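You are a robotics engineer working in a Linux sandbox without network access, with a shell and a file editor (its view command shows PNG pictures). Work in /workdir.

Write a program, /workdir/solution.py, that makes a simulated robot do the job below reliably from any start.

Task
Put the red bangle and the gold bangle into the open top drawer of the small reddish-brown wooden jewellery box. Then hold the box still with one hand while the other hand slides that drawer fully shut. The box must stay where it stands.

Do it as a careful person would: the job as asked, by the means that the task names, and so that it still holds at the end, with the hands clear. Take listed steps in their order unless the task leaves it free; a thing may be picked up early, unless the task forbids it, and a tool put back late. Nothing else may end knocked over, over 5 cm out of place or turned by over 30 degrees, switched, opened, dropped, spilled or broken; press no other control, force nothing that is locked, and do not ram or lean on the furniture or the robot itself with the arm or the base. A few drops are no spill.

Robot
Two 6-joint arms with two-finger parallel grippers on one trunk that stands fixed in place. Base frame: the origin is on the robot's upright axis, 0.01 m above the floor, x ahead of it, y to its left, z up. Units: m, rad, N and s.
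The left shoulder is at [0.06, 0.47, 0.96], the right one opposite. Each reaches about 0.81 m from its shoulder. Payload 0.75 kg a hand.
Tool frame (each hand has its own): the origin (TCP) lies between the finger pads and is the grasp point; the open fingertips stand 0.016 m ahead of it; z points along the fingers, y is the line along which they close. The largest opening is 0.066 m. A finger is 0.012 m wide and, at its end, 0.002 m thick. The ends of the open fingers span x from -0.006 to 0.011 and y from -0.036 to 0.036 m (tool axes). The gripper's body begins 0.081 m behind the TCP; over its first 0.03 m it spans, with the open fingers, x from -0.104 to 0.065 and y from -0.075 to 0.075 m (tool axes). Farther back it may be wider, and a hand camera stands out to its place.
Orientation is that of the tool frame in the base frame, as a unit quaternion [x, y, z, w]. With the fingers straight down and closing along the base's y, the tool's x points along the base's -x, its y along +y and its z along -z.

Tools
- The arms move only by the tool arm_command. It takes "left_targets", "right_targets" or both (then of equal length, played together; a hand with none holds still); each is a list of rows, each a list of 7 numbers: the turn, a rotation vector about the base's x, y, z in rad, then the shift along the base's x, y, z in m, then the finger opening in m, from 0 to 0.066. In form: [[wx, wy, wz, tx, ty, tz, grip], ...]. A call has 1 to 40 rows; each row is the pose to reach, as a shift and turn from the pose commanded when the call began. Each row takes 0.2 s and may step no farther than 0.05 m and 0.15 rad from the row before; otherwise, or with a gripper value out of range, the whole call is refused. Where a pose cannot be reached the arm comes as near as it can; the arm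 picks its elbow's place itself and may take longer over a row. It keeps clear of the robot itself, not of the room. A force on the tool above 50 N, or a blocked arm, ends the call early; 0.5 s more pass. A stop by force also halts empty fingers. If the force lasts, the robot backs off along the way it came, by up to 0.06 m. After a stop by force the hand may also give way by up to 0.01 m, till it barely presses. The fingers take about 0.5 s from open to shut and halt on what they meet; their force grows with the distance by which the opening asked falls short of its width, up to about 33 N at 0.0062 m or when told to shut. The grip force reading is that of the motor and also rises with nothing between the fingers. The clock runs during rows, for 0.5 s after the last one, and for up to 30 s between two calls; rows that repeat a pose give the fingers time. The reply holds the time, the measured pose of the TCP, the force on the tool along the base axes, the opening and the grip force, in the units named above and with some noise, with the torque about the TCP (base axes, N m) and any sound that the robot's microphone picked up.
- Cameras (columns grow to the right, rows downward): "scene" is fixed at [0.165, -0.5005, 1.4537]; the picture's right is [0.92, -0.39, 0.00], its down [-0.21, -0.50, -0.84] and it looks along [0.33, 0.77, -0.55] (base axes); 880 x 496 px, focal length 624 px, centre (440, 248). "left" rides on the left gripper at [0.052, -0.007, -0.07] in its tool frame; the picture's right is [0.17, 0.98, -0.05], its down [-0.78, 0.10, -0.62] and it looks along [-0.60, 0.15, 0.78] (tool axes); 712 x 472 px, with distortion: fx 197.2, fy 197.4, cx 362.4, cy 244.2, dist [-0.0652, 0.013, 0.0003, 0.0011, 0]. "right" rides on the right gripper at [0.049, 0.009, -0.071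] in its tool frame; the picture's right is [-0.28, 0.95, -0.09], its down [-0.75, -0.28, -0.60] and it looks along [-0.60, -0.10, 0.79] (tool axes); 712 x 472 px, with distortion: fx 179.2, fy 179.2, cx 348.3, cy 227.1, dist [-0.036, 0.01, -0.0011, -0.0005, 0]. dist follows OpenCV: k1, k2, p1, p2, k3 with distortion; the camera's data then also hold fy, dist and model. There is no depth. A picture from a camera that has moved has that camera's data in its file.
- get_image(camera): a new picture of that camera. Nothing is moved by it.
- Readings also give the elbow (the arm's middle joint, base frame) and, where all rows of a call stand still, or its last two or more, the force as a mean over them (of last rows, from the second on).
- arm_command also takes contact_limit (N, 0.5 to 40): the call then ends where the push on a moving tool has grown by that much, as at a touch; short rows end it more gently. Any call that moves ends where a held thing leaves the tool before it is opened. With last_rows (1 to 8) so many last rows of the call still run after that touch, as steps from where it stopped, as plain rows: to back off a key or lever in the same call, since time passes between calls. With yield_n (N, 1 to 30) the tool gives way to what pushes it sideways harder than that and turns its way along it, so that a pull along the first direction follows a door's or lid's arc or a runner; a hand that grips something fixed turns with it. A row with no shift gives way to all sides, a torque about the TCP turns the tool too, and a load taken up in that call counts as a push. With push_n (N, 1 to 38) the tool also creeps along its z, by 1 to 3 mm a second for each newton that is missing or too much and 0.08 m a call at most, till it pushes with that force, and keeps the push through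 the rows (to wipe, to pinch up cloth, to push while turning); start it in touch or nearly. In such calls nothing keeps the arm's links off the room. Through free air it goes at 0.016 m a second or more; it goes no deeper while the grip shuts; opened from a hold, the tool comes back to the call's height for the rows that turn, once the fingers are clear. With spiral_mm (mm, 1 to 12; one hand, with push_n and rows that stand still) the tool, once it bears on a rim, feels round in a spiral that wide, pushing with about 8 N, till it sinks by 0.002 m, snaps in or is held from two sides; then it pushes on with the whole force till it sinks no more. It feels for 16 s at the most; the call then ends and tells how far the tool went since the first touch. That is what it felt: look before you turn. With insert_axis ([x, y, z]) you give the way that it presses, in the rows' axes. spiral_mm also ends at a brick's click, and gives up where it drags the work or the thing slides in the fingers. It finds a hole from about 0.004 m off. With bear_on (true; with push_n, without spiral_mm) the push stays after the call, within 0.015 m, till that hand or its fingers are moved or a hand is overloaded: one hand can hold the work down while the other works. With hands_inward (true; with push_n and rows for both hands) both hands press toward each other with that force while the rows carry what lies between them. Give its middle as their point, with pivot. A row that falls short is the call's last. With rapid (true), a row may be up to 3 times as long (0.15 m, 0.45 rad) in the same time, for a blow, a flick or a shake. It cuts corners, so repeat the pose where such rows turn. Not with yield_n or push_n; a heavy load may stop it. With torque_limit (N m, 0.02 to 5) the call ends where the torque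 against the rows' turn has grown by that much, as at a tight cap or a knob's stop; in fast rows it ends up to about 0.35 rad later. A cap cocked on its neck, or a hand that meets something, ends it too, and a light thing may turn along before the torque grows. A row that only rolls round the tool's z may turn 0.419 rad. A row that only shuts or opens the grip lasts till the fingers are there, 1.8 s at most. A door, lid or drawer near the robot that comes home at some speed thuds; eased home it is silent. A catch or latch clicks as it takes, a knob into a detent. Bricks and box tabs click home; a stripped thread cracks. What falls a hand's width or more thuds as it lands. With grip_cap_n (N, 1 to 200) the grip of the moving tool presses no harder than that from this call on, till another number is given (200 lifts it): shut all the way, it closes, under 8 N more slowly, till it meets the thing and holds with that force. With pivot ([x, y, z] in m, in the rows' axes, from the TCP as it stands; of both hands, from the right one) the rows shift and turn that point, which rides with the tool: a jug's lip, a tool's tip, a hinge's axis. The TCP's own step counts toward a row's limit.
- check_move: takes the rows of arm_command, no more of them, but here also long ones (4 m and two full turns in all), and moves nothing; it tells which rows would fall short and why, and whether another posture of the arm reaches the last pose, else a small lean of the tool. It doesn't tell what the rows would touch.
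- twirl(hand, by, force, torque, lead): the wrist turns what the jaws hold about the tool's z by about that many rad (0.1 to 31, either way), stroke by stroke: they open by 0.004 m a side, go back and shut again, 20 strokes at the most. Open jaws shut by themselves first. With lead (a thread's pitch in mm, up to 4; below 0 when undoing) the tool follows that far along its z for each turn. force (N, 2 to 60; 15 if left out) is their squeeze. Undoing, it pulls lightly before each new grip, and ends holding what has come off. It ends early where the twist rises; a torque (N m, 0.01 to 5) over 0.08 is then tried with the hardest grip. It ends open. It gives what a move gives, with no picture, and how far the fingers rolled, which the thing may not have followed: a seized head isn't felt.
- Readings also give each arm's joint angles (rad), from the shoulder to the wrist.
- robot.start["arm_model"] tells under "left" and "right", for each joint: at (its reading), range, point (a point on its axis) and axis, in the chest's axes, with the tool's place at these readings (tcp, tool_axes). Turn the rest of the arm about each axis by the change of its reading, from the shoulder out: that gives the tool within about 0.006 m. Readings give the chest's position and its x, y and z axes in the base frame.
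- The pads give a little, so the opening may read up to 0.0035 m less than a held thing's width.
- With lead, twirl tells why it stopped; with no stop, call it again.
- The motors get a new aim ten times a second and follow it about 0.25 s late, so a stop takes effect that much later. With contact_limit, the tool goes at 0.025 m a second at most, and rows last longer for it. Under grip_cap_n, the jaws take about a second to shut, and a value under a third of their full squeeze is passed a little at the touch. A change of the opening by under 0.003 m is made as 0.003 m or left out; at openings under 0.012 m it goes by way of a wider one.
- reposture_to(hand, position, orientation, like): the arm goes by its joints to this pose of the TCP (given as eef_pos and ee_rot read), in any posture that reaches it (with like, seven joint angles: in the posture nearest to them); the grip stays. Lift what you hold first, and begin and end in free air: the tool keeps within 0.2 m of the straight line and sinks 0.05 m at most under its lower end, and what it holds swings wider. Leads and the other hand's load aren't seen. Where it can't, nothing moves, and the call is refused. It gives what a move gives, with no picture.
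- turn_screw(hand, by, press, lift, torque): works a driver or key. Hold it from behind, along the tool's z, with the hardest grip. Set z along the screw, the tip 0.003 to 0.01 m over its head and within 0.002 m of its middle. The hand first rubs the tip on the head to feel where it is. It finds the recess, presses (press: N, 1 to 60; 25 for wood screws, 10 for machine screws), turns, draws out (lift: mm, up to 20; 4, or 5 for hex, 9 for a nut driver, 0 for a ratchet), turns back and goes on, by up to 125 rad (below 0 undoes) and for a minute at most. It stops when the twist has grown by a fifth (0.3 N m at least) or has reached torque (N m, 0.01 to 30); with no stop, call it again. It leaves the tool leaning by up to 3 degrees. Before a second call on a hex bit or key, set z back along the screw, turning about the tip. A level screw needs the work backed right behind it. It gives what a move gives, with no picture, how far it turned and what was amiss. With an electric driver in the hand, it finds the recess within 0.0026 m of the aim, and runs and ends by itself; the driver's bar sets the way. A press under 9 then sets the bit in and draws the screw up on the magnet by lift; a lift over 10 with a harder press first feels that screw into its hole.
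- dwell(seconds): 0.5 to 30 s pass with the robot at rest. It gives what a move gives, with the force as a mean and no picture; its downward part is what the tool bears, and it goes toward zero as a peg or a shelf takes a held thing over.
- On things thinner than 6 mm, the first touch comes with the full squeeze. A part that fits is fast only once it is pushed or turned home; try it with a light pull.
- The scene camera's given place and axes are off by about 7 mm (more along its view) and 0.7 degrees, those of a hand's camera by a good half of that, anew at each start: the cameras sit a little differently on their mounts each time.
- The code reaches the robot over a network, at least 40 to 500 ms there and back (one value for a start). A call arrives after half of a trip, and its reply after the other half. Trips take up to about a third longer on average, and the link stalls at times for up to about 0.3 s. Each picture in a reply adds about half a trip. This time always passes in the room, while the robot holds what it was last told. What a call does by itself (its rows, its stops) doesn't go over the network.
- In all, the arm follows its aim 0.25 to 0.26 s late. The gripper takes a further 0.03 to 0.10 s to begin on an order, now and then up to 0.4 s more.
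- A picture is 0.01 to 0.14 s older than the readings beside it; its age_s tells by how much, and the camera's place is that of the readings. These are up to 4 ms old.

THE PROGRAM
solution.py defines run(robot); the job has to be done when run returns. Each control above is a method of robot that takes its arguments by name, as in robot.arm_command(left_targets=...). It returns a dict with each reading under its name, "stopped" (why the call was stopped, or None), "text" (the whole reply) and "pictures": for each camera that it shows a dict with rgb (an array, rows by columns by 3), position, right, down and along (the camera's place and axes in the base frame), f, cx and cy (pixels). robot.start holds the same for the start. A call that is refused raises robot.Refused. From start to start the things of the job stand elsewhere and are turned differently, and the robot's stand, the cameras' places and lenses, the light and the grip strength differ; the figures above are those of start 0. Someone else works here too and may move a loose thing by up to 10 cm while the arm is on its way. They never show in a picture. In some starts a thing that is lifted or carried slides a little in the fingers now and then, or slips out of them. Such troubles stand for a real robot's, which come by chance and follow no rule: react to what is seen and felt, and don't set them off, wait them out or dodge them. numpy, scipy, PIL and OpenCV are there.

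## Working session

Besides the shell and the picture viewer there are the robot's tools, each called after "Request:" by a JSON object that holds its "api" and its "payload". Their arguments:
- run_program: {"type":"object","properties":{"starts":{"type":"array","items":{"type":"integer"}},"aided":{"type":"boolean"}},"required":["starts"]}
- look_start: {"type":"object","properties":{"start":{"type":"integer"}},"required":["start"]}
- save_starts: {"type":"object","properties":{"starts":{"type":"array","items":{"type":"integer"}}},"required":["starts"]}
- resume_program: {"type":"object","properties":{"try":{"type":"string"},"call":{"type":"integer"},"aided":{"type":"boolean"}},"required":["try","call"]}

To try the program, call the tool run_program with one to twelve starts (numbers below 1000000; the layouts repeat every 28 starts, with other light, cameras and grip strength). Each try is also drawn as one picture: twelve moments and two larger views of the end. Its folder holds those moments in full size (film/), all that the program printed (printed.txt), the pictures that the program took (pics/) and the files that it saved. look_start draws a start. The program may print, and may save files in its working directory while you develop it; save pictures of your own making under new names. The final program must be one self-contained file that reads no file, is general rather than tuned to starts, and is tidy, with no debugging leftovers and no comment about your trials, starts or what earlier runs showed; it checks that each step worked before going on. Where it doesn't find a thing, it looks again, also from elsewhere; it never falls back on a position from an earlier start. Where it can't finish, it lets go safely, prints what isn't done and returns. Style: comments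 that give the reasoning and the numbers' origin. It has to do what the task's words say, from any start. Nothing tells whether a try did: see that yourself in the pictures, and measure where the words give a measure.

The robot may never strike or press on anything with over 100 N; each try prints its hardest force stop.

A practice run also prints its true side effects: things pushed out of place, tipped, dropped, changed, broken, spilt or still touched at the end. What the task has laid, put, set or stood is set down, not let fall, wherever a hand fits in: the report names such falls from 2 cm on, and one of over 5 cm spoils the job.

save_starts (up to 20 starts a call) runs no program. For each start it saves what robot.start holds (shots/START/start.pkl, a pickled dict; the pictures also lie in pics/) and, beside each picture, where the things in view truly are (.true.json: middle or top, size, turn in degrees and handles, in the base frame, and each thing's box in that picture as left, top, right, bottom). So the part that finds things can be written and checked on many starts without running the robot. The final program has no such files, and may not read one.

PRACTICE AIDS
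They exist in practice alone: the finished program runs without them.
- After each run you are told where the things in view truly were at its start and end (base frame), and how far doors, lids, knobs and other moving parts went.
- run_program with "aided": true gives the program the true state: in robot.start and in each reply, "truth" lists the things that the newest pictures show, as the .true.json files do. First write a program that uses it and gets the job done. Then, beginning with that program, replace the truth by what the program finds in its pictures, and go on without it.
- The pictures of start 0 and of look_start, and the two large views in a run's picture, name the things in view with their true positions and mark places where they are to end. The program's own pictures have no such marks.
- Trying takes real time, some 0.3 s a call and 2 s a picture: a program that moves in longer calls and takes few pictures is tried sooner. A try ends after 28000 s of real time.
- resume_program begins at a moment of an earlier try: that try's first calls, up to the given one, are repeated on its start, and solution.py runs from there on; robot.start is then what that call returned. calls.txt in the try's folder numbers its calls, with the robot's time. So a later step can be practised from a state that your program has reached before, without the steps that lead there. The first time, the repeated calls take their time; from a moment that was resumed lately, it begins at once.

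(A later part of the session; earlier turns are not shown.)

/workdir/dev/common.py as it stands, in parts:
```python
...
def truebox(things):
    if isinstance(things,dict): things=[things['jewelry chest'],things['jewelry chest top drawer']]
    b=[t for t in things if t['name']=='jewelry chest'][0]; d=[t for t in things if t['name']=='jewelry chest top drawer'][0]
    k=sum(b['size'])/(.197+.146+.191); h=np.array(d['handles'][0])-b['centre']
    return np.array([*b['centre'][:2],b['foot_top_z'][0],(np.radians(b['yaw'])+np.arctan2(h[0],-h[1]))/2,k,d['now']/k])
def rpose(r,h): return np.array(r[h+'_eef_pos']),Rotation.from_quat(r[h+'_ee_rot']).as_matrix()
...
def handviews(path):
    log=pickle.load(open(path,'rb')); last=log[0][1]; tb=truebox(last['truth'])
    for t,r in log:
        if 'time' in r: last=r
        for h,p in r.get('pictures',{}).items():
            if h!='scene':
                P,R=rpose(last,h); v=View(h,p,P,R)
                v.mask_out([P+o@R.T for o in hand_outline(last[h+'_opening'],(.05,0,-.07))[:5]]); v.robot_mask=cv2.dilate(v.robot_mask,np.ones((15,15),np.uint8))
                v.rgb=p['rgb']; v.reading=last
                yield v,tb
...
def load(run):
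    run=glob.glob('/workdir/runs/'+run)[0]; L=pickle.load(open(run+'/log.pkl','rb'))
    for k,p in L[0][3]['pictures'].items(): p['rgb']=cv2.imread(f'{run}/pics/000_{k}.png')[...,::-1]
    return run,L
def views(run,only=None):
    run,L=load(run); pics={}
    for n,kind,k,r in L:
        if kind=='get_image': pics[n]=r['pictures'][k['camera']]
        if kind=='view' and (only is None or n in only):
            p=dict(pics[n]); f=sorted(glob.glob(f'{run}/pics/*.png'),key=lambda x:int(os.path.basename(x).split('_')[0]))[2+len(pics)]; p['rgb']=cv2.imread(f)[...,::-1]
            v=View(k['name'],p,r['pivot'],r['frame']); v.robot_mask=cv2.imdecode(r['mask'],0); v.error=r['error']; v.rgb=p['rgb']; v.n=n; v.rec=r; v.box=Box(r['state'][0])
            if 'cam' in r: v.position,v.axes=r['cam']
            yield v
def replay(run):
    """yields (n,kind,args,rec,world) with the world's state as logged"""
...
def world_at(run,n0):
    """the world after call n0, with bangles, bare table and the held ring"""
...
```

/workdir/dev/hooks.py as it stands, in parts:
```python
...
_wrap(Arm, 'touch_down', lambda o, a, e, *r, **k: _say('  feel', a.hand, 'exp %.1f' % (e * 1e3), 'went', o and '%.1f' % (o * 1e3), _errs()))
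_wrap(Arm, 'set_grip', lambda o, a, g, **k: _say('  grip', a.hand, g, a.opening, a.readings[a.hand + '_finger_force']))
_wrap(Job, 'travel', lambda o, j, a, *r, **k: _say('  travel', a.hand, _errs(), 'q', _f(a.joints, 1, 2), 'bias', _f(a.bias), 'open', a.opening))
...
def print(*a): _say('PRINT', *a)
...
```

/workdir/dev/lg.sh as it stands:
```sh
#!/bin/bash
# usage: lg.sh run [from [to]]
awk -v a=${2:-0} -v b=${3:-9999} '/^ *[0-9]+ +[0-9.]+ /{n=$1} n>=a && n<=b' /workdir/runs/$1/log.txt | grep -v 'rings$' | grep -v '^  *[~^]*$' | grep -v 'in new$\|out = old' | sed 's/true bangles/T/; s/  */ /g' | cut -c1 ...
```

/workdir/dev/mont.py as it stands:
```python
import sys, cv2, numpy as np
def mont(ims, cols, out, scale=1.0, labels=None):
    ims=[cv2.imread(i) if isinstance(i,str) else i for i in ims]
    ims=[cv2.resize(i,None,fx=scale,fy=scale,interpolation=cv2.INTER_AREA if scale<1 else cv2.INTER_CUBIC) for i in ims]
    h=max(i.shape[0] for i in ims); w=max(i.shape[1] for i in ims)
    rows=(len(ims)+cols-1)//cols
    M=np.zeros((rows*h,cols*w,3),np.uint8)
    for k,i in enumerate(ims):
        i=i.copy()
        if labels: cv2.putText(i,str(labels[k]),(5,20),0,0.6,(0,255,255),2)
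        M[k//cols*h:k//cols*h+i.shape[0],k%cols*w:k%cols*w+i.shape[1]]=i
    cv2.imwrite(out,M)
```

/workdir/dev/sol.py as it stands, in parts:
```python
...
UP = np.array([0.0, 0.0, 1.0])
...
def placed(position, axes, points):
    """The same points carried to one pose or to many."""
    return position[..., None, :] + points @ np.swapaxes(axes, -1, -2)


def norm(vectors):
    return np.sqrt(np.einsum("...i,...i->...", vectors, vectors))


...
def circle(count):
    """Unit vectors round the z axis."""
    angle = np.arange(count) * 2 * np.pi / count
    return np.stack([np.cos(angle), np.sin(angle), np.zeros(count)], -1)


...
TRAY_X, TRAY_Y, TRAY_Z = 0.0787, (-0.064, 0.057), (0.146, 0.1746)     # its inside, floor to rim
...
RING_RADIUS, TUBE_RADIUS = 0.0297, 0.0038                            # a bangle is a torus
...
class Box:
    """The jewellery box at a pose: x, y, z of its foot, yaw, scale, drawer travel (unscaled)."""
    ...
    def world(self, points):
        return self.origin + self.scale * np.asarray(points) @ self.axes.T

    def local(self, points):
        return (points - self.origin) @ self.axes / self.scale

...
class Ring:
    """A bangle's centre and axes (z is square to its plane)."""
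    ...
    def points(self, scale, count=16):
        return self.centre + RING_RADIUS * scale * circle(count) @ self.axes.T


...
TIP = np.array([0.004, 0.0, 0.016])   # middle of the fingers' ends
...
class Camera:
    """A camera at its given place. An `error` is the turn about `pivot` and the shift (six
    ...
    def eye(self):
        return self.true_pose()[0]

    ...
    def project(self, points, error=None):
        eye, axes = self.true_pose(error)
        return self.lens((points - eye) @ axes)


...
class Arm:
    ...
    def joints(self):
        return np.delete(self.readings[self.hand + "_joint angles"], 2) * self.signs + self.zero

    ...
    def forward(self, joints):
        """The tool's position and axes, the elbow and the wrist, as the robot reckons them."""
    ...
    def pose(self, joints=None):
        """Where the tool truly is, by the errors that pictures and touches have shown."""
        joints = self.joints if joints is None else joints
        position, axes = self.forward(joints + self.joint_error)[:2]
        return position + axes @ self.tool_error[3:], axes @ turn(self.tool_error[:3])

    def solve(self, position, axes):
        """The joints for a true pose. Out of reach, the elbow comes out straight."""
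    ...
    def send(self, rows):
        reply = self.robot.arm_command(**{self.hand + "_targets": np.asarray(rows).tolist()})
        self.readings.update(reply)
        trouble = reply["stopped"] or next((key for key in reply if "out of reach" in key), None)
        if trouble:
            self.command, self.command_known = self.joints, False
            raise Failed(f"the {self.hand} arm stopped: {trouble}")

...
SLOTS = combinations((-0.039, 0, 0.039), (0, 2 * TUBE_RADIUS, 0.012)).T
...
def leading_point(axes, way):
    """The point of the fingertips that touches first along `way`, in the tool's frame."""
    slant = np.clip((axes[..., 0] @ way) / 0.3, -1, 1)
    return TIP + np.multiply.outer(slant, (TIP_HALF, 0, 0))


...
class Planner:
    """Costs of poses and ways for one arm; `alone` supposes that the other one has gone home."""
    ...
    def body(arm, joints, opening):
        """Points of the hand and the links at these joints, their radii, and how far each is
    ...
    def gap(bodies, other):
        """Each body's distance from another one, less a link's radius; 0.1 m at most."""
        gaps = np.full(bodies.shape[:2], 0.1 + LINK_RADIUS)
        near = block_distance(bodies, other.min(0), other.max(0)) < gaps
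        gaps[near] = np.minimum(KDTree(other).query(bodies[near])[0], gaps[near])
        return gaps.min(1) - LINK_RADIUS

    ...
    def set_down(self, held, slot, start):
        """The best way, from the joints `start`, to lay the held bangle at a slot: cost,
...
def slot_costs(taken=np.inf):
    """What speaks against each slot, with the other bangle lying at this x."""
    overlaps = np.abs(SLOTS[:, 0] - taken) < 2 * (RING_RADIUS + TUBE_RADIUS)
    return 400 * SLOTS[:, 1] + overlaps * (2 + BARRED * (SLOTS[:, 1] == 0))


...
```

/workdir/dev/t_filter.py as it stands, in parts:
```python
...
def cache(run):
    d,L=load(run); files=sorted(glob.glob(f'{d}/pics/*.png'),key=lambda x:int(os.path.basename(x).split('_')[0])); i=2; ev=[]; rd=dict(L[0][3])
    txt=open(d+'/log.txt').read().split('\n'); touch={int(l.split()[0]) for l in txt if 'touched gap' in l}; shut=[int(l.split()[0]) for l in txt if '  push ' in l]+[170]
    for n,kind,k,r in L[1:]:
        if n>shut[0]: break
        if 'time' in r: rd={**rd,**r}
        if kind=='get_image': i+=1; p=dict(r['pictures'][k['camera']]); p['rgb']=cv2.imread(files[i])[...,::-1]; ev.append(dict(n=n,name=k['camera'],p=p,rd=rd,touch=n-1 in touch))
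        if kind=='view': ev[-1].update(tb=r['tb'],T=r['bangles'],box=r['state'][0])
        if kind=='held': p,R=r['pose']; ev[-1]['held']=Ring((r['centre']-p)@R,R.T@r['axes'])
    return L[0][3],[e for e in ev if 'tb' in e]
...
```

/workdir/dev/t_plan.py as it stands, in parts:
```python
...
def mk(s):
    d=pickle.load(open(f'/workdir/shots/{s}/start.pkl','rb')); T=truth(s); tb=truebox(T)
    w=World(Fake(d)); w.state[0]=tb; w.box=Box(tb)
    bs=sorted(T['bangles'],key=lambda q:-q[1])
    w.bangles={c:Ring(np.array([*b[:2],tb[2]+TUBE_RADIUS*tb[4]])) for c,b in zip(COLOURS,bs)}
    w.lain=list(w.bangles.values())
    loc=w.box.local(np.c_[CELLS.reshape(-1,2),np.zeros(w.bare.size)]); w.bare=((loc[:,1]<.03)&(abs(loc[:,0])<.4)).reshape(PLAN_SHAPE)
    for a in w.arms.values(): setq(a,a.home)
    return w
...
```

```bash
cd /workdir && cat > dev/t_slip.py <<'E'
from common import *
for run in sorted(sum([glob.glob('/workdir/runs/'+a) for a in sys.argv[1:]],[])):
    run=os.path.basename(run); cur=None; txt=open('/workdir/runs/'+run+'/log.txt').read().split('\n')
    pin={int(l.split()[0]):l.split()[-1] for l in txt if '== pinch' in l}
    for n,kind,k,r,w in replay(run):
        if kind=='held' and cur is not None:
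            p,R=r['pose']
            if 'R' not in cur: cur['R']=R
            else: cur.setdefault('droop',[]).append(int(np.degrees(np.arccos(min(1,(R.T@r['axes'])[:,2]@cur['R'][2])))))
        if kind=='arm_command':
            h=list(k)[0].split('_')[0]; rows=np.array(k[h+'_targets']); o=r[h+'_opening']
            if cur is None and rows[-1,6]==0 and .002<o<.013 and len(rows)==1: cur=dict(h=h,t=r['time'],o=[o],f=r[h+'_finger_force'],c=pin[max(x for x in pin if x<n)],sc=w.box.scale)
            elif cur is not None and h==cur['h']:
                if rows[-1,6]>0 or r['stopped'] or o<.002:
                    R=cur.get('R',np.eye(3))
                    print(run[1:3]+run[9:].rjust(4),cur['c'][0],h[0],'tilt %3.0f lean %3.0f'%(np.degrees(np.arcsin(R[2,0])),np.degrees(np.arcsin(R[2,1]))),'F%.0f'%cur['f'],'d-o',' '.join('%.1f'%(7.6*cur['sc']-x*1e3) for x in (cur['o'][0],cur['o'][-1])),'T%.0f'%(r['time']-cur['t']),cur.get('droop',''),'SLIP' if rows[-1,6]==0 else ''); cur=None
                else: cur['o'].append(o)
E
OMP_NUM_THREADS=1 python dev/t_slip.py '01[1-4]_*' | sort -k3,3 -k6,6n | pr -2 -t -w 150
```

```text
13   1 g r tilt -48 lean   0 F33 d-o 3.8 3.8 T28			   14  46 r l tilt -47 lean  -0 F29 d-o 0.7 0.9 T25 [2]
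14  29 g r tilt -46 lean   1 F33 d-o 1.0 1.2 T26			   14  50 r l tilt -39 lean  -0 F30 d-o 0.8 0.8 T26 [4]
14  29 g l tilt -38 lean   1 F32 d-o 2.1 2.1 T26 [5, 3]			   12	1 r l tilt -38 lean   0 F33 d-o 1.6 1.6 T22 [1, 1]
11   7 g r tilt -28 lean   1 F33 d-o 1.0 1.3 T20 [1]			   12  16 r l tilt -38 lean   0 F23 d-o 0.6 0.6 T26 [9]
11  19 g r tilt -28 lean   0 F33 d-o 1.3 1.3 T21 [1]			   12  16 r l tilt -38 lean  -0 F23 d-o 0.6 1.0 T25 [5]
13  10 g r tilt -28 lean  -0 F33 d-o 1.6 1.6 T24 [1]			   13	1 r l tilt -38 lean  -0 F33 d-o 1.0 1.3 T23 [3]
13  27 g r tilt -28 lean  -0 F24 d-o 1.1 1.2 T29 [3]			   14  29 r l tilt -38 lean  -1 F33 d-o 2.3 2.3 T24 [1]
11   6 g r tilt -27 lean  -0 F32 d-o 1.3 1.3 T22 [2]			   12  14 r l tilt -28 lean  -0 F33 d-o 2.4 2.4 T26 [5, 1, 1]
14  39 g r tilt -17 lean  -1 F33 d-o 2.1 2.4 T23 [2]			   12  17 r l tilt -28 lean   0 F33 d-o 1.1 1.1 T23 [4]
12  16 g r tilt -16 lean  -1 F23 d-o 1.7 1.7 T23 [0]			   12  18 r l tilt -28 lean  -1 F23 d-o 0.5 0.8 T16
14  49 g r tilt	 16 lean  -0 F32 d-o 1.3 1.5 T22 [0]			   13  14 r l tilt -28 lean  -1 F33 d-o 1.6 1.8 T20 [5, 3]
14  47 g r tilt	 18 lean   0 F33 d-o 1.3 1.3 T24 [0]			   14  42 r l tilt -27 lean  -0 F34 d-o 0.9 1.5 T21 [3]
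14  54 g r tilt	 28 lean -12 F33 d-o 3.3 3.3 T2	 SLIP			   14  39 r r tilt -17 lean  -0 F34 d-o 1.2 2.7 T22 [4]
11  12 g r tilt	 29 lean  -1 F30 d-o 1.2 1.6 T24 [0]			   13  25 r l tilt  16 lean  -1 F33 d-o 1.0 2.5 T48 [5, 4]
13  24 g r tilt	 29 lean  -1 F33 d-o 2.0 2.0 T27 [2]			   13  26 r l tilt  16 lean  -1 F32 d-o 1.5 2.3 T21 [3]
13  25 g r tilt	 29 lean  -1 F33 d-o 1.4 1.4 T22 [1]			   11	9 r l tilt  17 lean  -1 F33 d-o 1.9 1.9 T22 [4]
11   8 g r tilt	 30 lean   0 F20 d-o 1.1 1.1 T22 [1]			   14  54 r l tilt  17 lean   2 F33 d-o 1.3 1.1 T22 [1]
12  17 g r tilt	 30 lean  -1 F32 d-o 1.8 2.1 T21 [1]			   11  19 r r tilt  28 lean   0 F33 d-o 1.3 1.3 T22 [3]
13  15 g r tilt	 30 lean   2 F24 d-o 1.1 1.1 T21 [5]			   12  20 r l tilt  28 lean  -0 F32 d-o 1.5 1.7 T20 [3]
13  18 g r tilt	 30 lean  -0 F23 d-o 1.0 1.0 T23 [0]			   12  22 r l tilt  28 lean  -0 F33 d-o 0.7 0.7 T23 [0]
13  26 g r tilt	 37 lean   1 F33 d-o 1.2 1.2 T25 [4]			   14  47 r r tilt  28 lean  -1 F34 d-o 2.2 3.4 T22 [7]
11   9 g r tilt	 38 lean  -0 F33 d-o 1.3 1.1 T22 [5]			   11	6 r r tilt  29 lean  -1 F32 d-o 0.5 0.5 T24 [5]
11  13 g r tilt	 38 lean -11 F33 d-o 4.3 4.6 T20 [1]			   11  13 r r tilt  29 lean   2 F33 d-o 1.5 1.5 T22 [2]
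12  20 g r tilt	 38 lean  -1 F33 d-o 1.0 1.2 T28 [1]			   13  27 r l tilt  29 lean  -0 F24 d-o 1.0 1.0 T29 [5, 2]
12  22 g r tilt	 38 lean   0 F33 d-o 1.5 1.8 T43 [2]			   14  41 r r tilt  29 lean  -1 F27 d-o 1.4 1.4 T18 [4]
13  14 g r tilt	 38 lean  -0 F33 d-o 1.2 1.2 T19 [2]			   11	7 r r tilt  30 lean   0 F33 d-o 1.8 1.8 T22 [3]
14  30 g r tilt	 38 lean   1 F27 d-o 1.9 1.9 T19 [1]			   14  28 r l tilt  30 lean   1 F33 d-o 1.7 1.7 T24 [4]
14  41 g r tilt	 38 lean   1 F27 d-o 1.5 1.5 T22 [6]			   14  31 r r tilt  30 lean   1 F27 d-o 3.5 3.7 T21 [2]
14  46 g r tilt	 38 lean  -0 F28 d-o 1.7 1.7 T27 [1]			   14  49 r r tilt  30 lean   0 F32 d-o 2.2 2.4 T24 [3]
12  14 g r tilt	 39 lean   0 F33 d-o 1.7 1.7 T8	 SLIP			   13  15 r r tilt  37 lean  -2 F24 d-o 0.5 0.8 T21 [3]
12  18 g r tilt	 39 lean  -0 F22 d-o 1.6 1.6 T22 [1]			   13  24 r r tilt  37 lean  -0 F33 d-o 1.6 1.7 T25 [8]
13  14 g r tilt	 39 lean   0 F33 d-o 1.2 1.2 T6	 SLIP			   14  30 r r tilt  37 lean  -0 F28 d-o 0.9 1.3 T22 [3]
13  23 g r tilt	 39 lean  -1 F33 d-o 1.5 1.5 T28 [1]			   11	1 r l tilt  38 lean   0 F33 d-o 1.4 1.4 T21 [5, 12]
14  50 g r tilt	 39 lean   1 F30 d-o 1.1 1.1 T42 [4]			   11	8 r r tilt  38 lean   1 F20 d-o 1.6 1.8 T26 [1]
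14  54 g r tilt	 39 lean   1 F33 d-o 1.3 1.3 T21 [1]			   11  12 r r tilt  38 lean  -0 F30 d-o 1.9 2.3 T26 [1]
12  23 g r tilt	 40 lean  -1 F33 d-o 2.2 2.2 T29 [0]			   12  16 r l tilt  38 lean  -0 F23 d-o 0.3 0.6 T24 [4]
13   1 g l tilt	 40 lean  -0 F33 d-o 1.7 2.0 T26 [4]			   12  23 r r tilt  38 lean  -1 F33 d-o 1.8 1.8 T27 [3]
14  28 g r tilt	 40 lean   2 F33 d-o 4.0 4.1 T26  SLIP			   13  10 r r tilt  38 lean  -0 F34 d-o 0.9 1.2 T24 [1]
14  42 g r tilt	 40 lean   1 F33 d-o 1.2 2.5 T21 [3]			   13  23 r r tilt  38 lean  -0 F33 d-o 1.8 1.8 T58 [4, 4]
14  31 g r tilt	 45 lean  -0 F27 d-o 1.1 1.1 T11  SLIP			   12  18 r r tilt  45 lean   0 F23 d-o 1.5 1.5 T25 [4]
13  18 r l tilt -47 lean   0 F23 d-o 2.2 2.2 T22 [5, 7, 8]
```

```bash
cd /workdir && for r in 014_start28 014_start54 013_start1 011_start13 014_start31; do echo $r; W=230 dev/lg.sh $r | grep -B4 -A3 'grip [a-z]* 0 0.00[2-4]' | grep -v 'fingers\|== pinch' | sed 's/boxerr.*cam/cam/'; done
```

```text
014_start28
 65 123.2 feel right exp 10.4 went 17.6 -0.3/2.6/4 7.9/0.0/6 9.5/0.6/6 11.1/1.2/6 13.0/1.6/6 15.0/1.9/6 17.9/1.2/9 17.6/3.8/10 
 67 125.5 grip right 0.017 0.017 0.0
 69 127.6 feel right exp 0.0 went 1.0 [0 4 2][-10 -8 5]0.4/1.8/8 1.0/3.5/8 
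 71 130.1 grip right 0 0.0035 33.2
 71 130.1 touched gap -2.7
 72 130.1 view right NO 0.00 0 cam [-0.1 1.1 -0.6 -4.1 -3.1 2.2] T [-41 -82 150]t0 [127 -139 6]t8
 72 130.1 held [1.3 29.3 13.0] -> [4.8 31.2 13.4] tilt 0 at [131 -146 8] score 0.64/-0.58 open 0.0035
014_start54
 65 126.7 feel right exp 7.0 went 8.4 6.0/0.0/4 8.6/0.0/6 8.4/2.4/9 8.4/4.7/9 
 67 128.7 grip right 0.017 0.0166 0.0
 70 131.8 feel right exp 0.0 went 3.6 [0 0 0][1 -2 6]3.0/0.0/5 3.1/2.1/8 3.6/3.8/11 
 72 133.9 grip right 0 0.004 32.8
 72 133.9 touched gap -3.2
 73 133.9 view right NO 0.00 0 cam [-1.8 2.9 1.3 0.6 1.4 -1.2] T [-34 -87 153]t0 [124 -145 4]t0
 73 133.9 held [3.4 27.3 7.8] -> [8.1 27.0 11.8] tilt 0 at [122 -145 2] score 0.88/-0.49 open 0.004
013_start1
 66 117.6 feel right exp 6.1 went 11.2 4.5/0.0/5 4.9/1.8/6 9.0/0.0/5 12.0/0.0/5 11.7/2.6/7 11.2/5.4/8 
 68 119.4 grip right 0.017 0.0171 0.4
 71 121.9 feel right exp 0.0 went 1.5 [0 -0 0][4 3 5]0.9/1.4/6 1.5/3.0/8 1.5/5.2/9 
 73 123.7 grip right 0 0.0045 33.3
 73 123.7 touched gap -5.6
 74 123.7 view right ok 0.66 38 cam [-0.2 0.0 -9.3 1.2 4.3 0.2] T [-40 -73 152]t0 [184 -200 4]t1
 74 123.7 held [6.1 -32.3 13.1] -> [6.1 -30.4 15.4] tilt 1 at [188 -207 3] score 0.77/-0.13 open 0.0045
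011_start13
 65 102.1 feel right exp 13.0 went 11.5 2.3/0.0/8 6.6/0.0/9 8.2/0.7/7 11.4/0.0/10 11.8/1.8/11 11.5/4.4/13 
 67 104.1 grip right 0.017 0.0167 0.0
 71 107.5 feel right exp 2.6 went 4.4 [0 1 0][-4 -2 6]2.4/0.0/7 3.5/1.2/8 4.5/2.4/14 4.4/4.8/16 
 73 109.5 grip right 0 0.003 32.7
 73 109.5 touched gap 1.4
 74 109.5 view right NO 0.00 0 cam [-1.1 0.7 -1.5 -4.2 -5.1 0.7] T [44 -86 151]t0 [72 -140 8]t8 [-36 -23 23]t0
 74 109.5 held [-3.3 -28.6 17.7] -> [3.3 -28.7 20.4] tilt 1 at [65 -140 7] score 0.85/-0.62 open 0.003
014_start31
 27 52.2 feel right exp 5.8 went 12.8 3.9/0.0/5 7.2/0.0/5 10.3/0.0/4 10.6/2.0/5 12.2/2.6/8 12.8/4.3/9 
 29 54.2 grip right 0.017 0.017 0.0
 31 56.4 feel right exp 0.0 went 0.3 [1 3 0][-13 -25 5]1.2/1.0/7 0.3/4.2/10 
 33 58.4 grip right 0 0.0039 27.0
 33 58.4 touched gap -3.6
 34 58.4 view right NO 0.00 0 cam [0.1 2.1 -1.1 7.0 -0.9 -1.0] T [-222 -94 6]t1 [53 -138 5]t0
 34 58.4 held [0.7 29.0 12.7] -> [-3.9 29.3 10.4] tilt 0 at [-224 -91 4] score 0.85/0.92 open 0.0039
```

```bash
cd /workdir && cat > dev/t_crop.py <<'E'
from common import *
ims=[];lab=[]
for a in sys.argv[1:]:
    run,ns=a.split(':')
    for v in views(run,list(map(int,ns.split(',')))):
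        c=v.project(placed(v.pivot,v.frame,TIP[None]),np.zeros(6))[0][0]
        ims.append(cv2.resize(cv2.getRectSubPix(np.ascontiguousarray(v.rgb[...,::-1]),(100,80),(float(c[0]),float(c[1]))),None,fx=3.2,fy=3.2,interpolation=cv2.INTER_CUBIC)); lab.append(run[1:3]+'_'+run[9:]+':%d o%.1f'%(v.n,1e3*v.rec['opening'][v.name]))
mont(ims,4,'/workdir/dev/m1.png',1,lab)
E
python dev/t_crop.py 014_start28:72 014_start54:73 013_start1:74 011_start13:74 014_start31:34,70 013_start14:68,95
```

```text
(no output)
```

View /workdir/dev/m1.png

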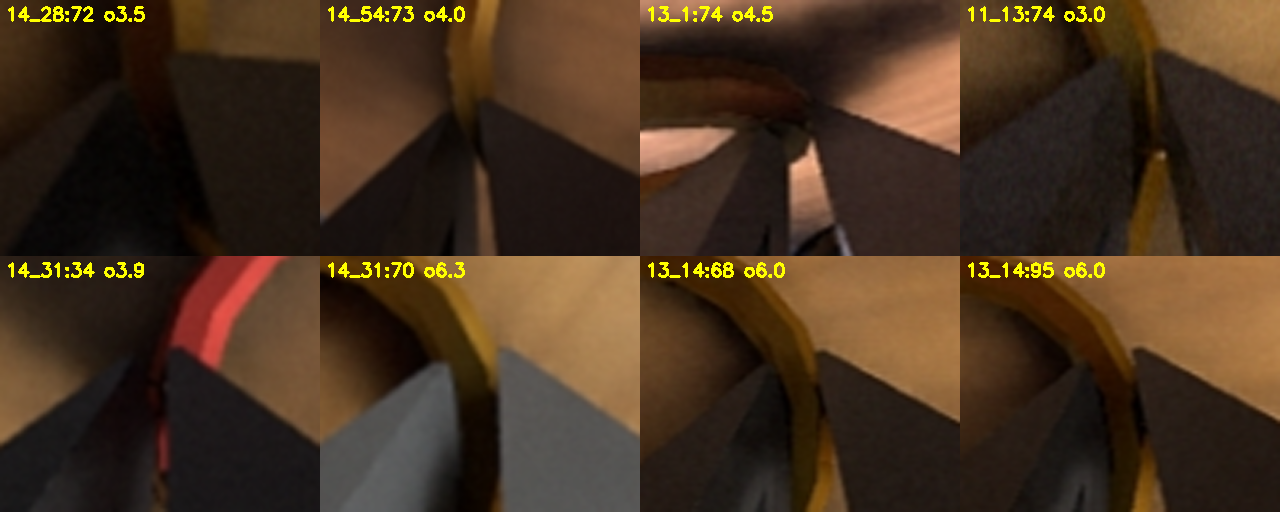

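```bash
cd /workdir && cat > dev/t_rise.py <<'E'
from common import *
out=[]
for run in sorted(sum([glob.glob('/workdir/runs/'+a) for a in sys.argv[1:]],[])):
    run,L=load(os.path.basename(run)); run=os.path.basename(run); C=[(k,r) for n,kind,k,r in L if kind=='arm_command']
    for i,(k,r) in enumerate(C):
        h=list(k)[0].split('_')[0]; rows=np.array(k[h+'_targets']); o=r[h+'_opening']
        if rows[-1,6]==0 and .002<o<.013 and len(rows)==1 and C[i-1][1][h+'_opening']>.013:
            tip=lambda r:(lambda p,R:p+R@leading_point(R,-UP))(*rpose(r,h))
            sc=[x for x in L if x[1]=='view'][0][3]['state'][0,4]; R=rpose(r,h)[1]
            z=[(tip(C[j][1])-tip(C[i-2][1]))[2]*1e3 for j in (i-4,i-3,i-1,i)]
            y=(tip(r)-tip(C[i-1][1]))@R[:,1]*1e3
            out.append((7.6*sc-o*1e3,run[1:3]+run[9:].rjust(4),' '.join('%4.1f'%x for x in z),'y%4.1f'%y,'Fz',*['%2.0f'%C[j][1][h+'_wrist_force'][2] for j in (i-2,i-1,i)]))
for o in sorted(out): print('%.1f'%o[0],*o[1:])
E
OMP_NUM_THREADS=1 python dev/t_rise.py '01[1-4]_*' | pr -2 -t -w 130 | expand
```

```text
0.4 12  16  0.1  0.1  0.3  0.6 y 1.0 Fz 15  6  7                 1.4 13  25  0.1  0.1  0.0  0.3 y 1.9 Fz 10 10  9
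0.5 13  15  1.2  0.1  0.2  0.6 y-0.2 Fz  9  4  5                 1.5 12  22 -0.2 -0.3 -0.1  0.1 y 0.1 Fz  9  4  6
0.5 11   6 -0.0 -0.1  0.0  0.0 y-0.0 Fz 15  8  5                 1.5 13  26  0.0  0.1 -0.0 -0.1 y 1.4 Fz 18 12  5
0.5 12  18  0.1  0.0 -0.1 -0.1 y 0.7 Fz 12  7  5                 1.5 13  23 -0.1  0.1  0.1  0.2 y 0.2 Fz 11  6  6
0.7 12  16  0.1  0.1  0.1  0.2 y-0.6 Fz 12  9  5                 1.5 12  18  0.1  0.2  0.2  0.2 y 0.2 Fz 16  6  4
0.7 12  16  0.2  0.2 -0.0  0.2 y 2.8 Fz 15 13  8                 1.5 12  18  0.3  0.3 -0.1  0.2 y-0.1 Fz 11  6  5
0.7 12  22  0.2  0.1 -0.0  0.2 y-0.6 Fz 16  9  7                 1.6 14  41  0.7  0.2  0.3  0.7 y 0.3 Fz 14  6  5
0.7 14  46  0.1  0.1 -0.0  0.3 y-0.5 Fz 13  7  7                 1.6 13  24 -0.0  0.1 -0.1  0.0 y-0.4 Fz  9  9  5
0.8 14  50 -0.1 -0.1  0.0 -0.1 y 0.2 Fz 12  6  4                 1.6 11   8  0.4  0.1  0.9  1.2 y-0.6 Fz 10  3  5
0.9 13  10  0.6  0.0  0.0  0.0 y 0.3 Fz  8  6  6                 1.6 12  20 -0.0 -0.1 -0.1  0.0 y-1.0 Fz 21 11  8
0.9 14  29  0.2 -0.0  0.0  0.4 y 2.3 Fz  9  4  4                 1.6 11  13  1.1 -0.1  0.3  0.4 y-0.1 Fz 12  6  6
0.9 14  42  0.7  0.4 -0.1  1.3 y-0.2 Fz 16  8  7                 1.6 13  10  0.1 -0.0  0.0 -0.1 y 3.6 Fz 12 10  6
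1.0 14  30  0.1  0.1  0.5  0.4 y-0.2 Fz  9  2  2                 1.7 13  14  0.1  0.2  0.1  0.8 y 3.3 Fz 19 10  7
1.0 11   7  0.2  0.1  0.3  0.4 y-0.5 Fz 18  9  6                 1.7 12   1  0.7  0.1  0.0 -0.2 y-1.5 Fz 11  8  3
1.0 13  27  0.0  0.1  0.2  0.4 y-0.5 Fz 21 10  6                 1.7 13   1 -0.0 -0.0  0.0  0.3 y-1.4 Fz 12  6  6
1.0 13  25 -0.0 -0.0  0.0 -0.1 y-2.9 Fz 16  7  6                 1.7 14  28  0.6  0.3  0.3  0.2 y-2.1 Fz 25 20 10
1.0 14  50 -0.1 -0.3  0.0  0.2 y-0.1 Fz  8  6  6                 1.7 14  46 -0.0 -0.0  0.1  0.2 y 3.0 Fz 15  9  6
1.0 13  18  0.2  0.1  0.2  0.2 y 4.0 Fz 20  6  8                 1.8 12  16  0.2  0.0  0.1  0.4 y-1.4 Fz 16  8  9
1.1 13   1  0.1 -0.0 -0.0  0.9 y 1.2 Fz 12  6  4                 1.8 11   7  0.1  0.1  0.0  0.3 y-0.3 Fz 12  6  8
1.1 13  15  0.4 -0.2  0.4  0.6 y-0.1 Fz  8  5  6                 1.8 13  23  0.3  0.2  0.1  0.2 y 0.0 Fz 14  4  4
1.1 12  20  0.2 -0.0  0.0  0.1 y 1.6 Fz 11  7  3                 1.8 12  23  0.3  0.1  0.1 -0.1 y-0.9 Fz 13 10  8
1.1 13  27  0.3  0.1  0.1  0.3 y-0.3 Fz 16  8  6                 1.9 12  14  1.0  0.0  0.6  1.4 y-0.0 Fz 13  6  7
1.1 14  31 -0.3 -0.1  0.0  0.0 y-0.6 Fz 12  6  6                 1.9 12  17  0.5  0.0 -0.1 -0.1 y 0.0 Fz 14  8  6
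1.2 12  17  0.0  0.0 -0.0  0.2 y-0.6 Fz 16 10  7                 1.9 11   9  0.2  0.1 -0.1  0.2 y-3.0 Fz 28 15  9
1.2 11   8 -0.1 -0.2 -0.2 -0.2 y 1.6 Fz  9  8  5                 1.9 11  12  0.1  0.1  0.1  0.2 y-0.1 Fz 13  9  5
1.2 13  26  0.1  0.2  0.1  0.3 y 0.1 Fz 11  5  4                 2.0 13  24  0.1  0.1  0.0 -0.1 y-3.2 Fz 10  6  5
1.2 14  42  0.3  0.2  1.0  1.3 y 0.1 Fz 12  6  8                 2.0 14  30 -0.1  0.1  0.3  0.5 y 0.2 Fz 12  4  5
1.2 11  12  0.4 -0.0  0.3  0.2 y 0.8 Fz 14  7 10                 2.1 14  29  0.4  0.2  0.1  0.1 y 2.6 Fz 19 13 11
1.3 14  47  0.5  0.2  0.1  0.3 y-0.6 Fz 24 14  7                 2.2 14  47  0.2  0.1  0.3  2.1 y-1.1 Fz 12  5  8
1.3 11   6  0.2  0.1 -0.1  0.3 y 0.2 Fz 13  9  5                 2.2 12  23  0.1  0.2 -0.1  0.1 y-0.4 Fz 10  7  7
1.3 11  19  0.1  0.1  0.1  0.1 y 0.1 Fz 12  8  6                 2.2 14  39  0.7  0.4  0.3  0.5 y 0.5 Fz 21  8  6
1.3 11  19  0.1  0.1  0.1  0.5 y-0.7 Fz 27 16  9                 2.2 14  29  0.2 -0.0  0.1  0.2 y 2.9 Fz 17 11  5
1.3 11   9  0.2  0.1  0.0  0.1 y-0.5 Fz 13  8  6                 2.2 14  49 -0.1  0.0  0.2  0.1 y-0.3 Fz 12  4  4
1.3 14  39  0.2  0.1  0.1  0.3 y-0.4 Fz 20 11 11                 2.2 13  18  0.2 -0.0 -0.1  0.1 y 0.1 Fz 11  9  5
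1.3 14  49  0.3  0.2  0.3  0.4 y-0.1 Fz 32 13 10                 2.5 12  14  0.4  0.2  0.1  0.7 y-0.3 Fz 23 14  6
1.4 14  41  0.2  0.2 -0.3 -0.3 y-0.6 Fz  7  4  4                 3.4 14  54  0.4  0.1  0.1  0.8 y-0.2 Fz 11  6  6
1.4 13  14  0.1  0.0  0.2  0.6 y 0.4 Fz 12  9  8                 3.5 14  31  0.8  0.0  2.3  4.0 y 0.3 Fz 10  5  4
1.4 13  14  0.8 -0.0  0.3  0.3 y 0.4 Fz 11  8  7                 3.8 13   1  0.0 -0.1  0.1  0.5 y 0.9 Fz  9  4  7
1.4 14  54  0.7  0.5  0.1  0.7 y 0.9 Fz 11  8  7                 4.0 14  28  0.5  0.8  1.2  3.1 y 0.2 Fz  8  4  6
1.4 14  54 -0.0  0.1  0.2  0.5 y 0.2 Fz 25 11  7                 4.3 11  13  0.3  0.3  0.3  2.4 y 0.0 Fz 16  8  9
1.4 11   1  0.1 -0.0 -0.1  0.1 y-1.1 Fz 13  8  9
```

```bash
cd /workdir && cat > dev/t_arr.py <<'E'
from common import *
out=[]
for run in sorted(sum([glob.glob('/workdir/runs/'+a) for a in sys.argv[1:]],[])):
    run=os.path.basename(run); held=None; plan=None; count=0
    for n,kind,k,r,w in replay(run):
        if kind=='follow' and held is not None and count==1:
            a=w.arms[k['hand']]; p,R=a.pose(r['aim']); pts=placed(p,R,held.points(w.box.scale,32))
            plan=(pts[:,2].min()-TUBE_RADIUS*w.box.scale-w.box.world(TRAY_Z[1]*UP)[2],a.pose()[0][2]-p[2])
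        if kind=='view': V=r
        if kind=='held':
            p,R=r['pose']; held=Ring((r['centre']-p)@R,R.T@r['axes'])
            count=1 if w.box.local(r['centre'])[2]<.03 else count+1
            if count==2 and V['tb'] is not None:
                t=min(V['bangles'],key=lambda t:norm(np.array(t['centre'])-r['centre'])); tb=Box(V['tb'])
                if norm(np.array(t['centre'])-r['centre'])<.02:
                    out.append((1e3*(t['foot_top_z'][0]-tb.world(TRAY_Z[1]*UP)[2]-plan[0]),1e3*plan[1],1e3*plan[0],run[1:3]+'_'+run[9:]))
out.sort(); e=np.array([o[:2] for o in out]); print(len(e),e.mean(0),e.std(0))
print(' | '.join('%.0f %.0f %.0f %s'%o for o in out[:12]+out[-8:]))
E
OMP_NUM_THREADS=1 python dev/t_arr.py '01[3-4]_*'; W=330 dev/lg.sh 014_start47 78 92 | grep -v 'fingers\|rings'
```

```text
42 [-3.229 -0.046] [3.15  1.582]
-11 -4 38 14_50 | -9 -3 26 13_26 | -9 -1 25 14_47 | -8 1 25 14_54 | -7 1 26 14_39 | -7 -1 26 14_31 | -6 -1 26 14_30 | -6 2 30 13_23 | -6 -0 29 14_49 | -6 3 25 13_14 | -6 -1 29 13_27 | -5 0 26 13_10 | -0 1 25 14_54 | -0 1 37 14_29 | 1 1 26 14_39 | 1 3 28 13_24 | 1 0 42 13_1 | 1 2 42 13_25 | 2 0 26 14_30 | 2 2 25 14_41
 79 135.5 feel right exp 14.1 went 12.1 1.4/0.9/6 4.8/0.0/6 7.7/0.0/6 10.1/0.0/6 12.1/0.2/8 12.1/2.4/11 
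 81 137.8 grip right 0.017 0.0171 0.1
 82 141.0 back right [1 -0 0][-10 -7 1][-1 1 -1] open 0.0171
 83 141.0 view right ok 0.66 83 boxerr [-1.4 -1.2 -1.7 0.0 -1.1 2.5] cam [-0.1 1.0 -3.4 -1.6 2.9 2.4] T [36 -74 155]t0 [-40 -75 155]t0
 83 141.0 == shut_drawer
 84 147.0 travel right [0 -1 2] q [1.30 -0.20 1.43 -0.00 1.91 -0.00] bias [-0 2 -2 0 -1 4] open 0.0171
 86 154.3 travel left [1 2 1] q [-1.04 1.23 0.40 0.06 0.30 -0.07] bias [-1 5 -6 0 -4 -1] open 0.0
 87 154.3 view left ok 0.71 110 boxerr [-0.8 -1.5 -1.6 0.0 -1.1 2.5] cam [0.6 -0.6 0.4 0.8 -0.8 1.8] T [36 -74 155]t0 [-40 -75 155]t0
 88 156.2 glide left [1 0 2] F [-10 16 3]
 89 161.5 !! arm_command None {'right hand out of reach, approached as far as the arm can': "row 20 (row 20: the arm would meet the robot's body; short by 0.008 m and 0.105 rad)"}
 89 161.5 PRINT Trouble: the right arm stopped: right hand out of reach, approached as far as the arm can
 89 161.5 == clear_hands
 90 163.3 back left [1 0 -3] open 0.0
 92 170.9 travel left [-0 -1 2] q [-1.30 -0.20 1.43 -0.00 1.90 0.01] bias [-2 2 -1 4 1 -6] open 0.0
```

```bash
cd /workdir && cat > /tmp/t.py <<'E'
import sys; sys.path.insert(0,'/workdir/dev')
from common import *
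for n,kind,k,r,w in replay('014_start47'):
    if kind=='arm_command' and any('out of reach' in x for x in r):
        a=w.arms['right']; l=w.arms['left']; print(n,a.joints,a.forward(a.joints)[0],a.forward(a.joints)[1][:,2],[r[x] for x in r if 'out of reach' in x],len(k['right_targets']))
        A=Planner.body(a,a.joints[None],0)[0]; B=Planner.body(l,l.joints[None],0)[0][0]
        print('  gap',Planner.gap(A,B),'wrist',a.forward(a.joints)[3],'sh',a.shoulder, 'table',w.box.table)
E
python /tmp/t.py | head -8; ls runs/014_start47/film | head -20
```

```text
89 [ 1.272  0.479  2.2   -1.229  1.475 -0.885] [ 0.305 -0.311  0.916] [ 0.821 -0.521 -0.234] ["row 20 (row 20: the arm would meet the robot's body; short by 0.008 m and 0.105 rad)"] 22
  gap [0.052] wrist [ 0.141 -0.207  0.963] sh [ 0.06 -0.47  0.96] table 0.7423840172105872
100 [ 1.269  0.48   2.19  -1.223  1.477 -0.892] [ 0.305 -0.31   0.917] [ 0.816 -0.526 -0.238] ["row 21 (row 21: the arm would meet the robot's body; short by 0.009 m and 0.122 rad)"] 23
  gap [0.049] wrist [ 0.142 -0.205  0.964] sh [ 0.06 -0.47  0.96] table 0.7422247983409282
111 [ 1.272  0.48   2.183 -1.211  1.473 -0.874] [ 0.304 -0.308  0.915] [ 0.812 -0.528 -0.248] ["row 21 (row 21: the arm would meet the robot's body; short by 0.01 m and 0.122 rad)"] 23
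  gap [0.05] wrist [ 0.142 -0.203  0.965] sh [ 0.06 -0.47  0.96] table 0.7420711055122097
122 [ 1.271  0.477  2.186 -1.215  1.471 -0.876] [ 0.305 -0.309  0.916] [ 0.814 -0.526 -0.248] ["row 21 (row 21: the arm would meet the robot's body; short by 0.01 m and 0.122 rad)"] 23
  gap [0.048] wrist [ 0.142 -0.204  0.965] sh [ 0.06 -0.47  0.96] table 0.741952223782444
00_0s.png
01_26s.png
02_57s.png
03_78s.png
04_103s.png
05_130s.png
06_168s.png
07_200s.png
08_242s.png
09_291s.png
10_339s.png
11_406s.png
```

View /workdir/runs/014_start47/film.png

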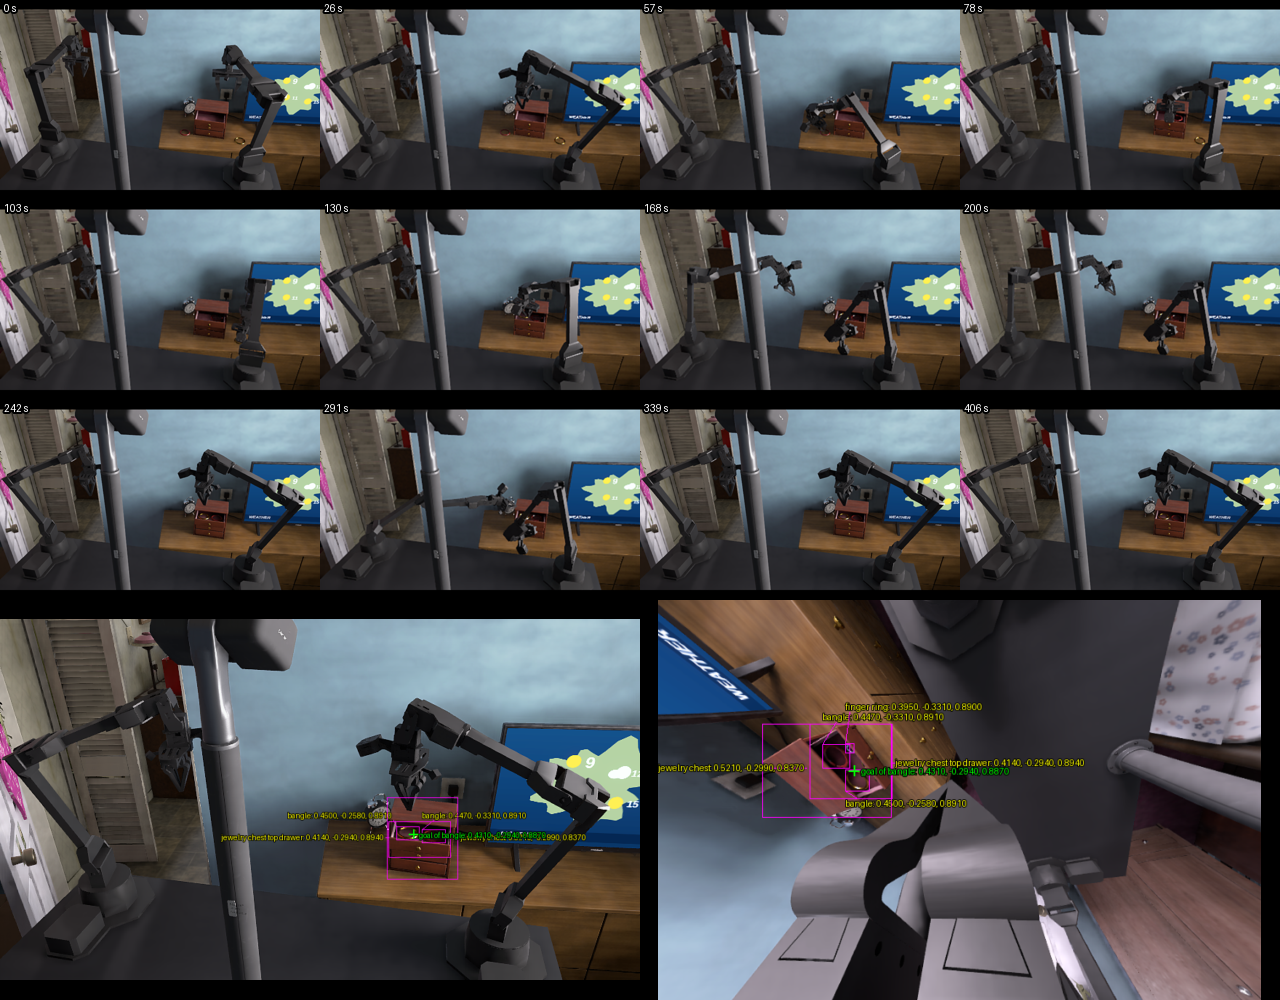

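```bash
cd /workdir && cat > /tmp/t.py <<'E'
import sys; sys.path.insert(0,'/workdir/dev')
from common import *
for n,kind,k,r,w in replay('014_start47'):
    if n==89 and kind=='arm_command':
        a=w.arms['right']; A,rad,_=Planner.body(a,a.joints[None],0); A=A[0]; i=np.argsort(A[:,2]-rad)[:4]; print(A[i])
ims=[]
for s in (47,1,10,24):
    d=pickle.load(open(f'/workdir/shots/{s}/start.pkl','rb')); p=d['pictures']['scene']; v=Camera(p); im=np.ascontiguousarray(p['rgb'][...,::-1])
    for x in (-.1,0,.1,.15,.2):
        P=np.c_[np.full(71,x),np.linspace(-.7,.7,71),np.full(71,.833)]; px,ok=v.project(P)
        for q,PP in zip(px[ok],P[ok]): cv2.circle(im,tuple(q.round().astype(int).tolist()),3 if abs(PP[1]*10-round(PP[1]*10))<.01 else 1,(0,255,0) if x==.15 else (0,0,255),-1)
    print(p['position']); ims.append(im)
mont(ims,2,'/workdir/dev/m1.png',.8)
E
python /tmp/t.py
```

```text
[[ 0.191 -0.278  0.835]
 [ 0.173 -0.269  0.836]
 [ 0.156 -0.26   0.838]
 [ 0.182 -0.297  0.845]]
[-0.809 -0.266  1.648]
[ 0.337 -0.746  1.706]
[ 0.888 -0.252  1.708]
[ 0.874 -0.165  1.875]
```

View /workdir/dev/m1.png

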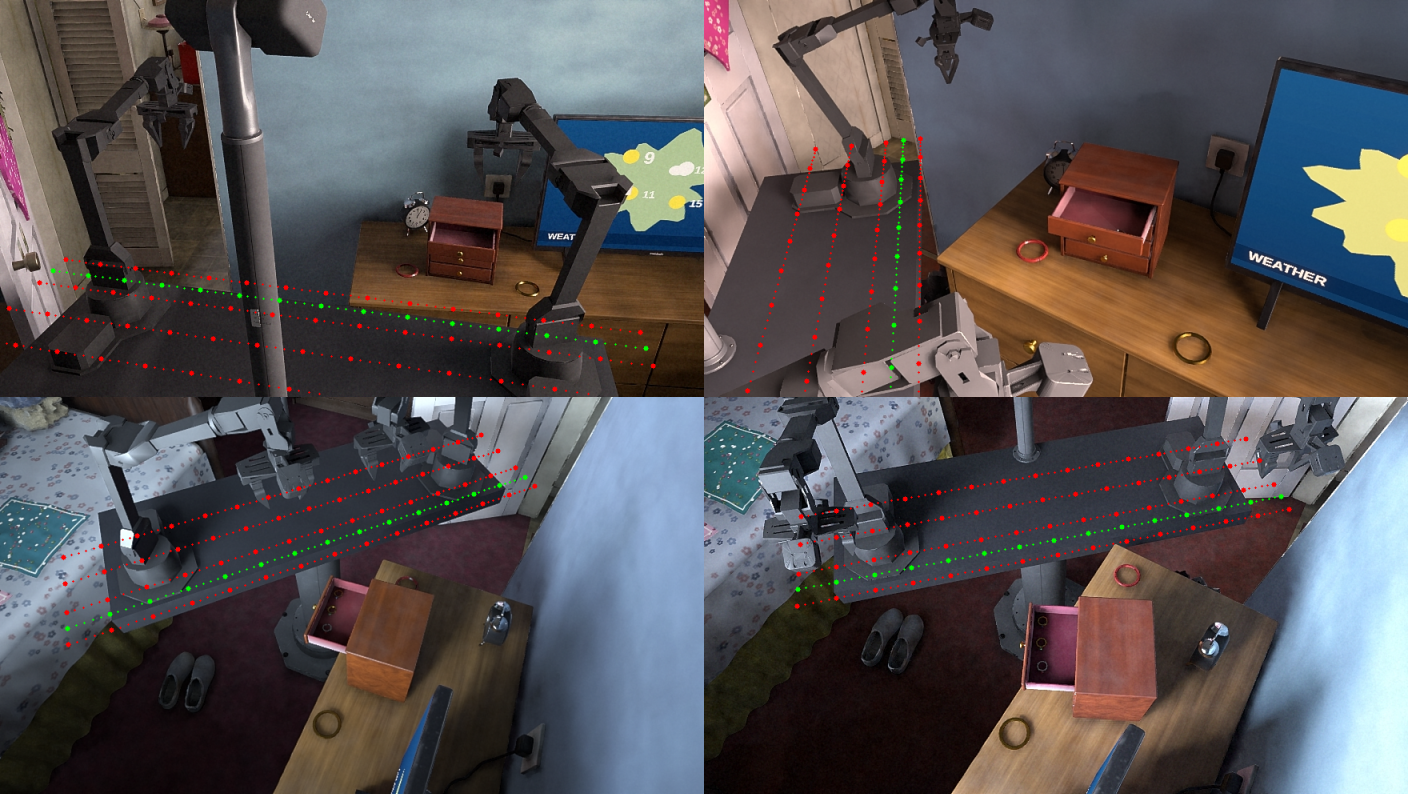

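```bash
cd /workdir && W=150 dev/lg.sh 014_start28 40 72 | grep 'plan\|travel\|lay'; cat > /tmp/t.py <<'E'
import sys; sys.path.insert(0,'/workdir/dev')
from common import *
w,held=world_at('014_start28',72); a=w.arms['right']; print(a.joints,a.stops)
P=Planner(w,a); costs=slot_costs(-.04)
for c,s in zip(costs,SLOTS):
    if c<100:
        cost,path,axes=P.set_down(held,s,a.joints); print(s,c,'%.1f'%cost,a.solve(path[0],axes),a.solve(path[-1],axes))
E
python /tmp/t.py
```

```text
 49 91.9 plan gold right cost 3.1 up [0.60 0.00 -0.80] out [0 0 50]
 50 99.9 travel left [-2 1 4] q [-1.31 -0.20 1.43 0.00 1.91 -0.01] bias [5 2 7 3 -5 4] open 0.0167
 52 109.5 travel right [3 -5 2] q [0.65 1.13 0.77 0.36 0.67 2.55] bias [1 5 -6 4 2 -2] open 0.036
[0.672 1.271 0.708 0.408 0.546 2.48 ] [[-3.034 -1.599  0.12  -3.034  0.1   -3.034]
 [ 3.034  1.398  2.891  3.034  2.179  3.034]]
[-0.039  0.008] 5.04 102.8 [0.947 0.965 0.625 0.141 0.819 2.915] [0.95  1.199 0.362 0.135 0.847 2.924]
[-0.039  0.012] 6.8 102.9 [0.947 0.965 0.611 0.139 0.833 2.918] [0.95  1.2   0.346 0.133 0.862 2.927]
[0.    0.008] 5.04 18.1 [ 0.971  0.951  0.695 -0.266  0.662 -2.725] [ 0.973  1.175  0.453 -0.261  0.68  -2.73 ]
[0.    0.012] 6.8 18.3 [ 0.971  0.95   0.683 -0.261  0.675 -2.73 ] [ 0.973  1.125  0.535 -0.272  0.649 -2.717]
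[0.039 0.   ] 0.0 103.2 [0.796 1.026 0.537 0.305 0.893 2.634] [0.808 1.317 0.154 0.277 0.977 2.679]
[0.039 0.008] 3.04 103.5 [0.794 1.111 0.328 0.275 1.076 2.654] [0.805 1.372 0.002 0.26  1.135 2.685]
[0.039 0.012] 4.8 18.3 [ 0.916  0.977  0.632 -0.248  0.696 -2.748] [ 0.919  1.16   0.468 -0.258  0.68  -2.735]
```

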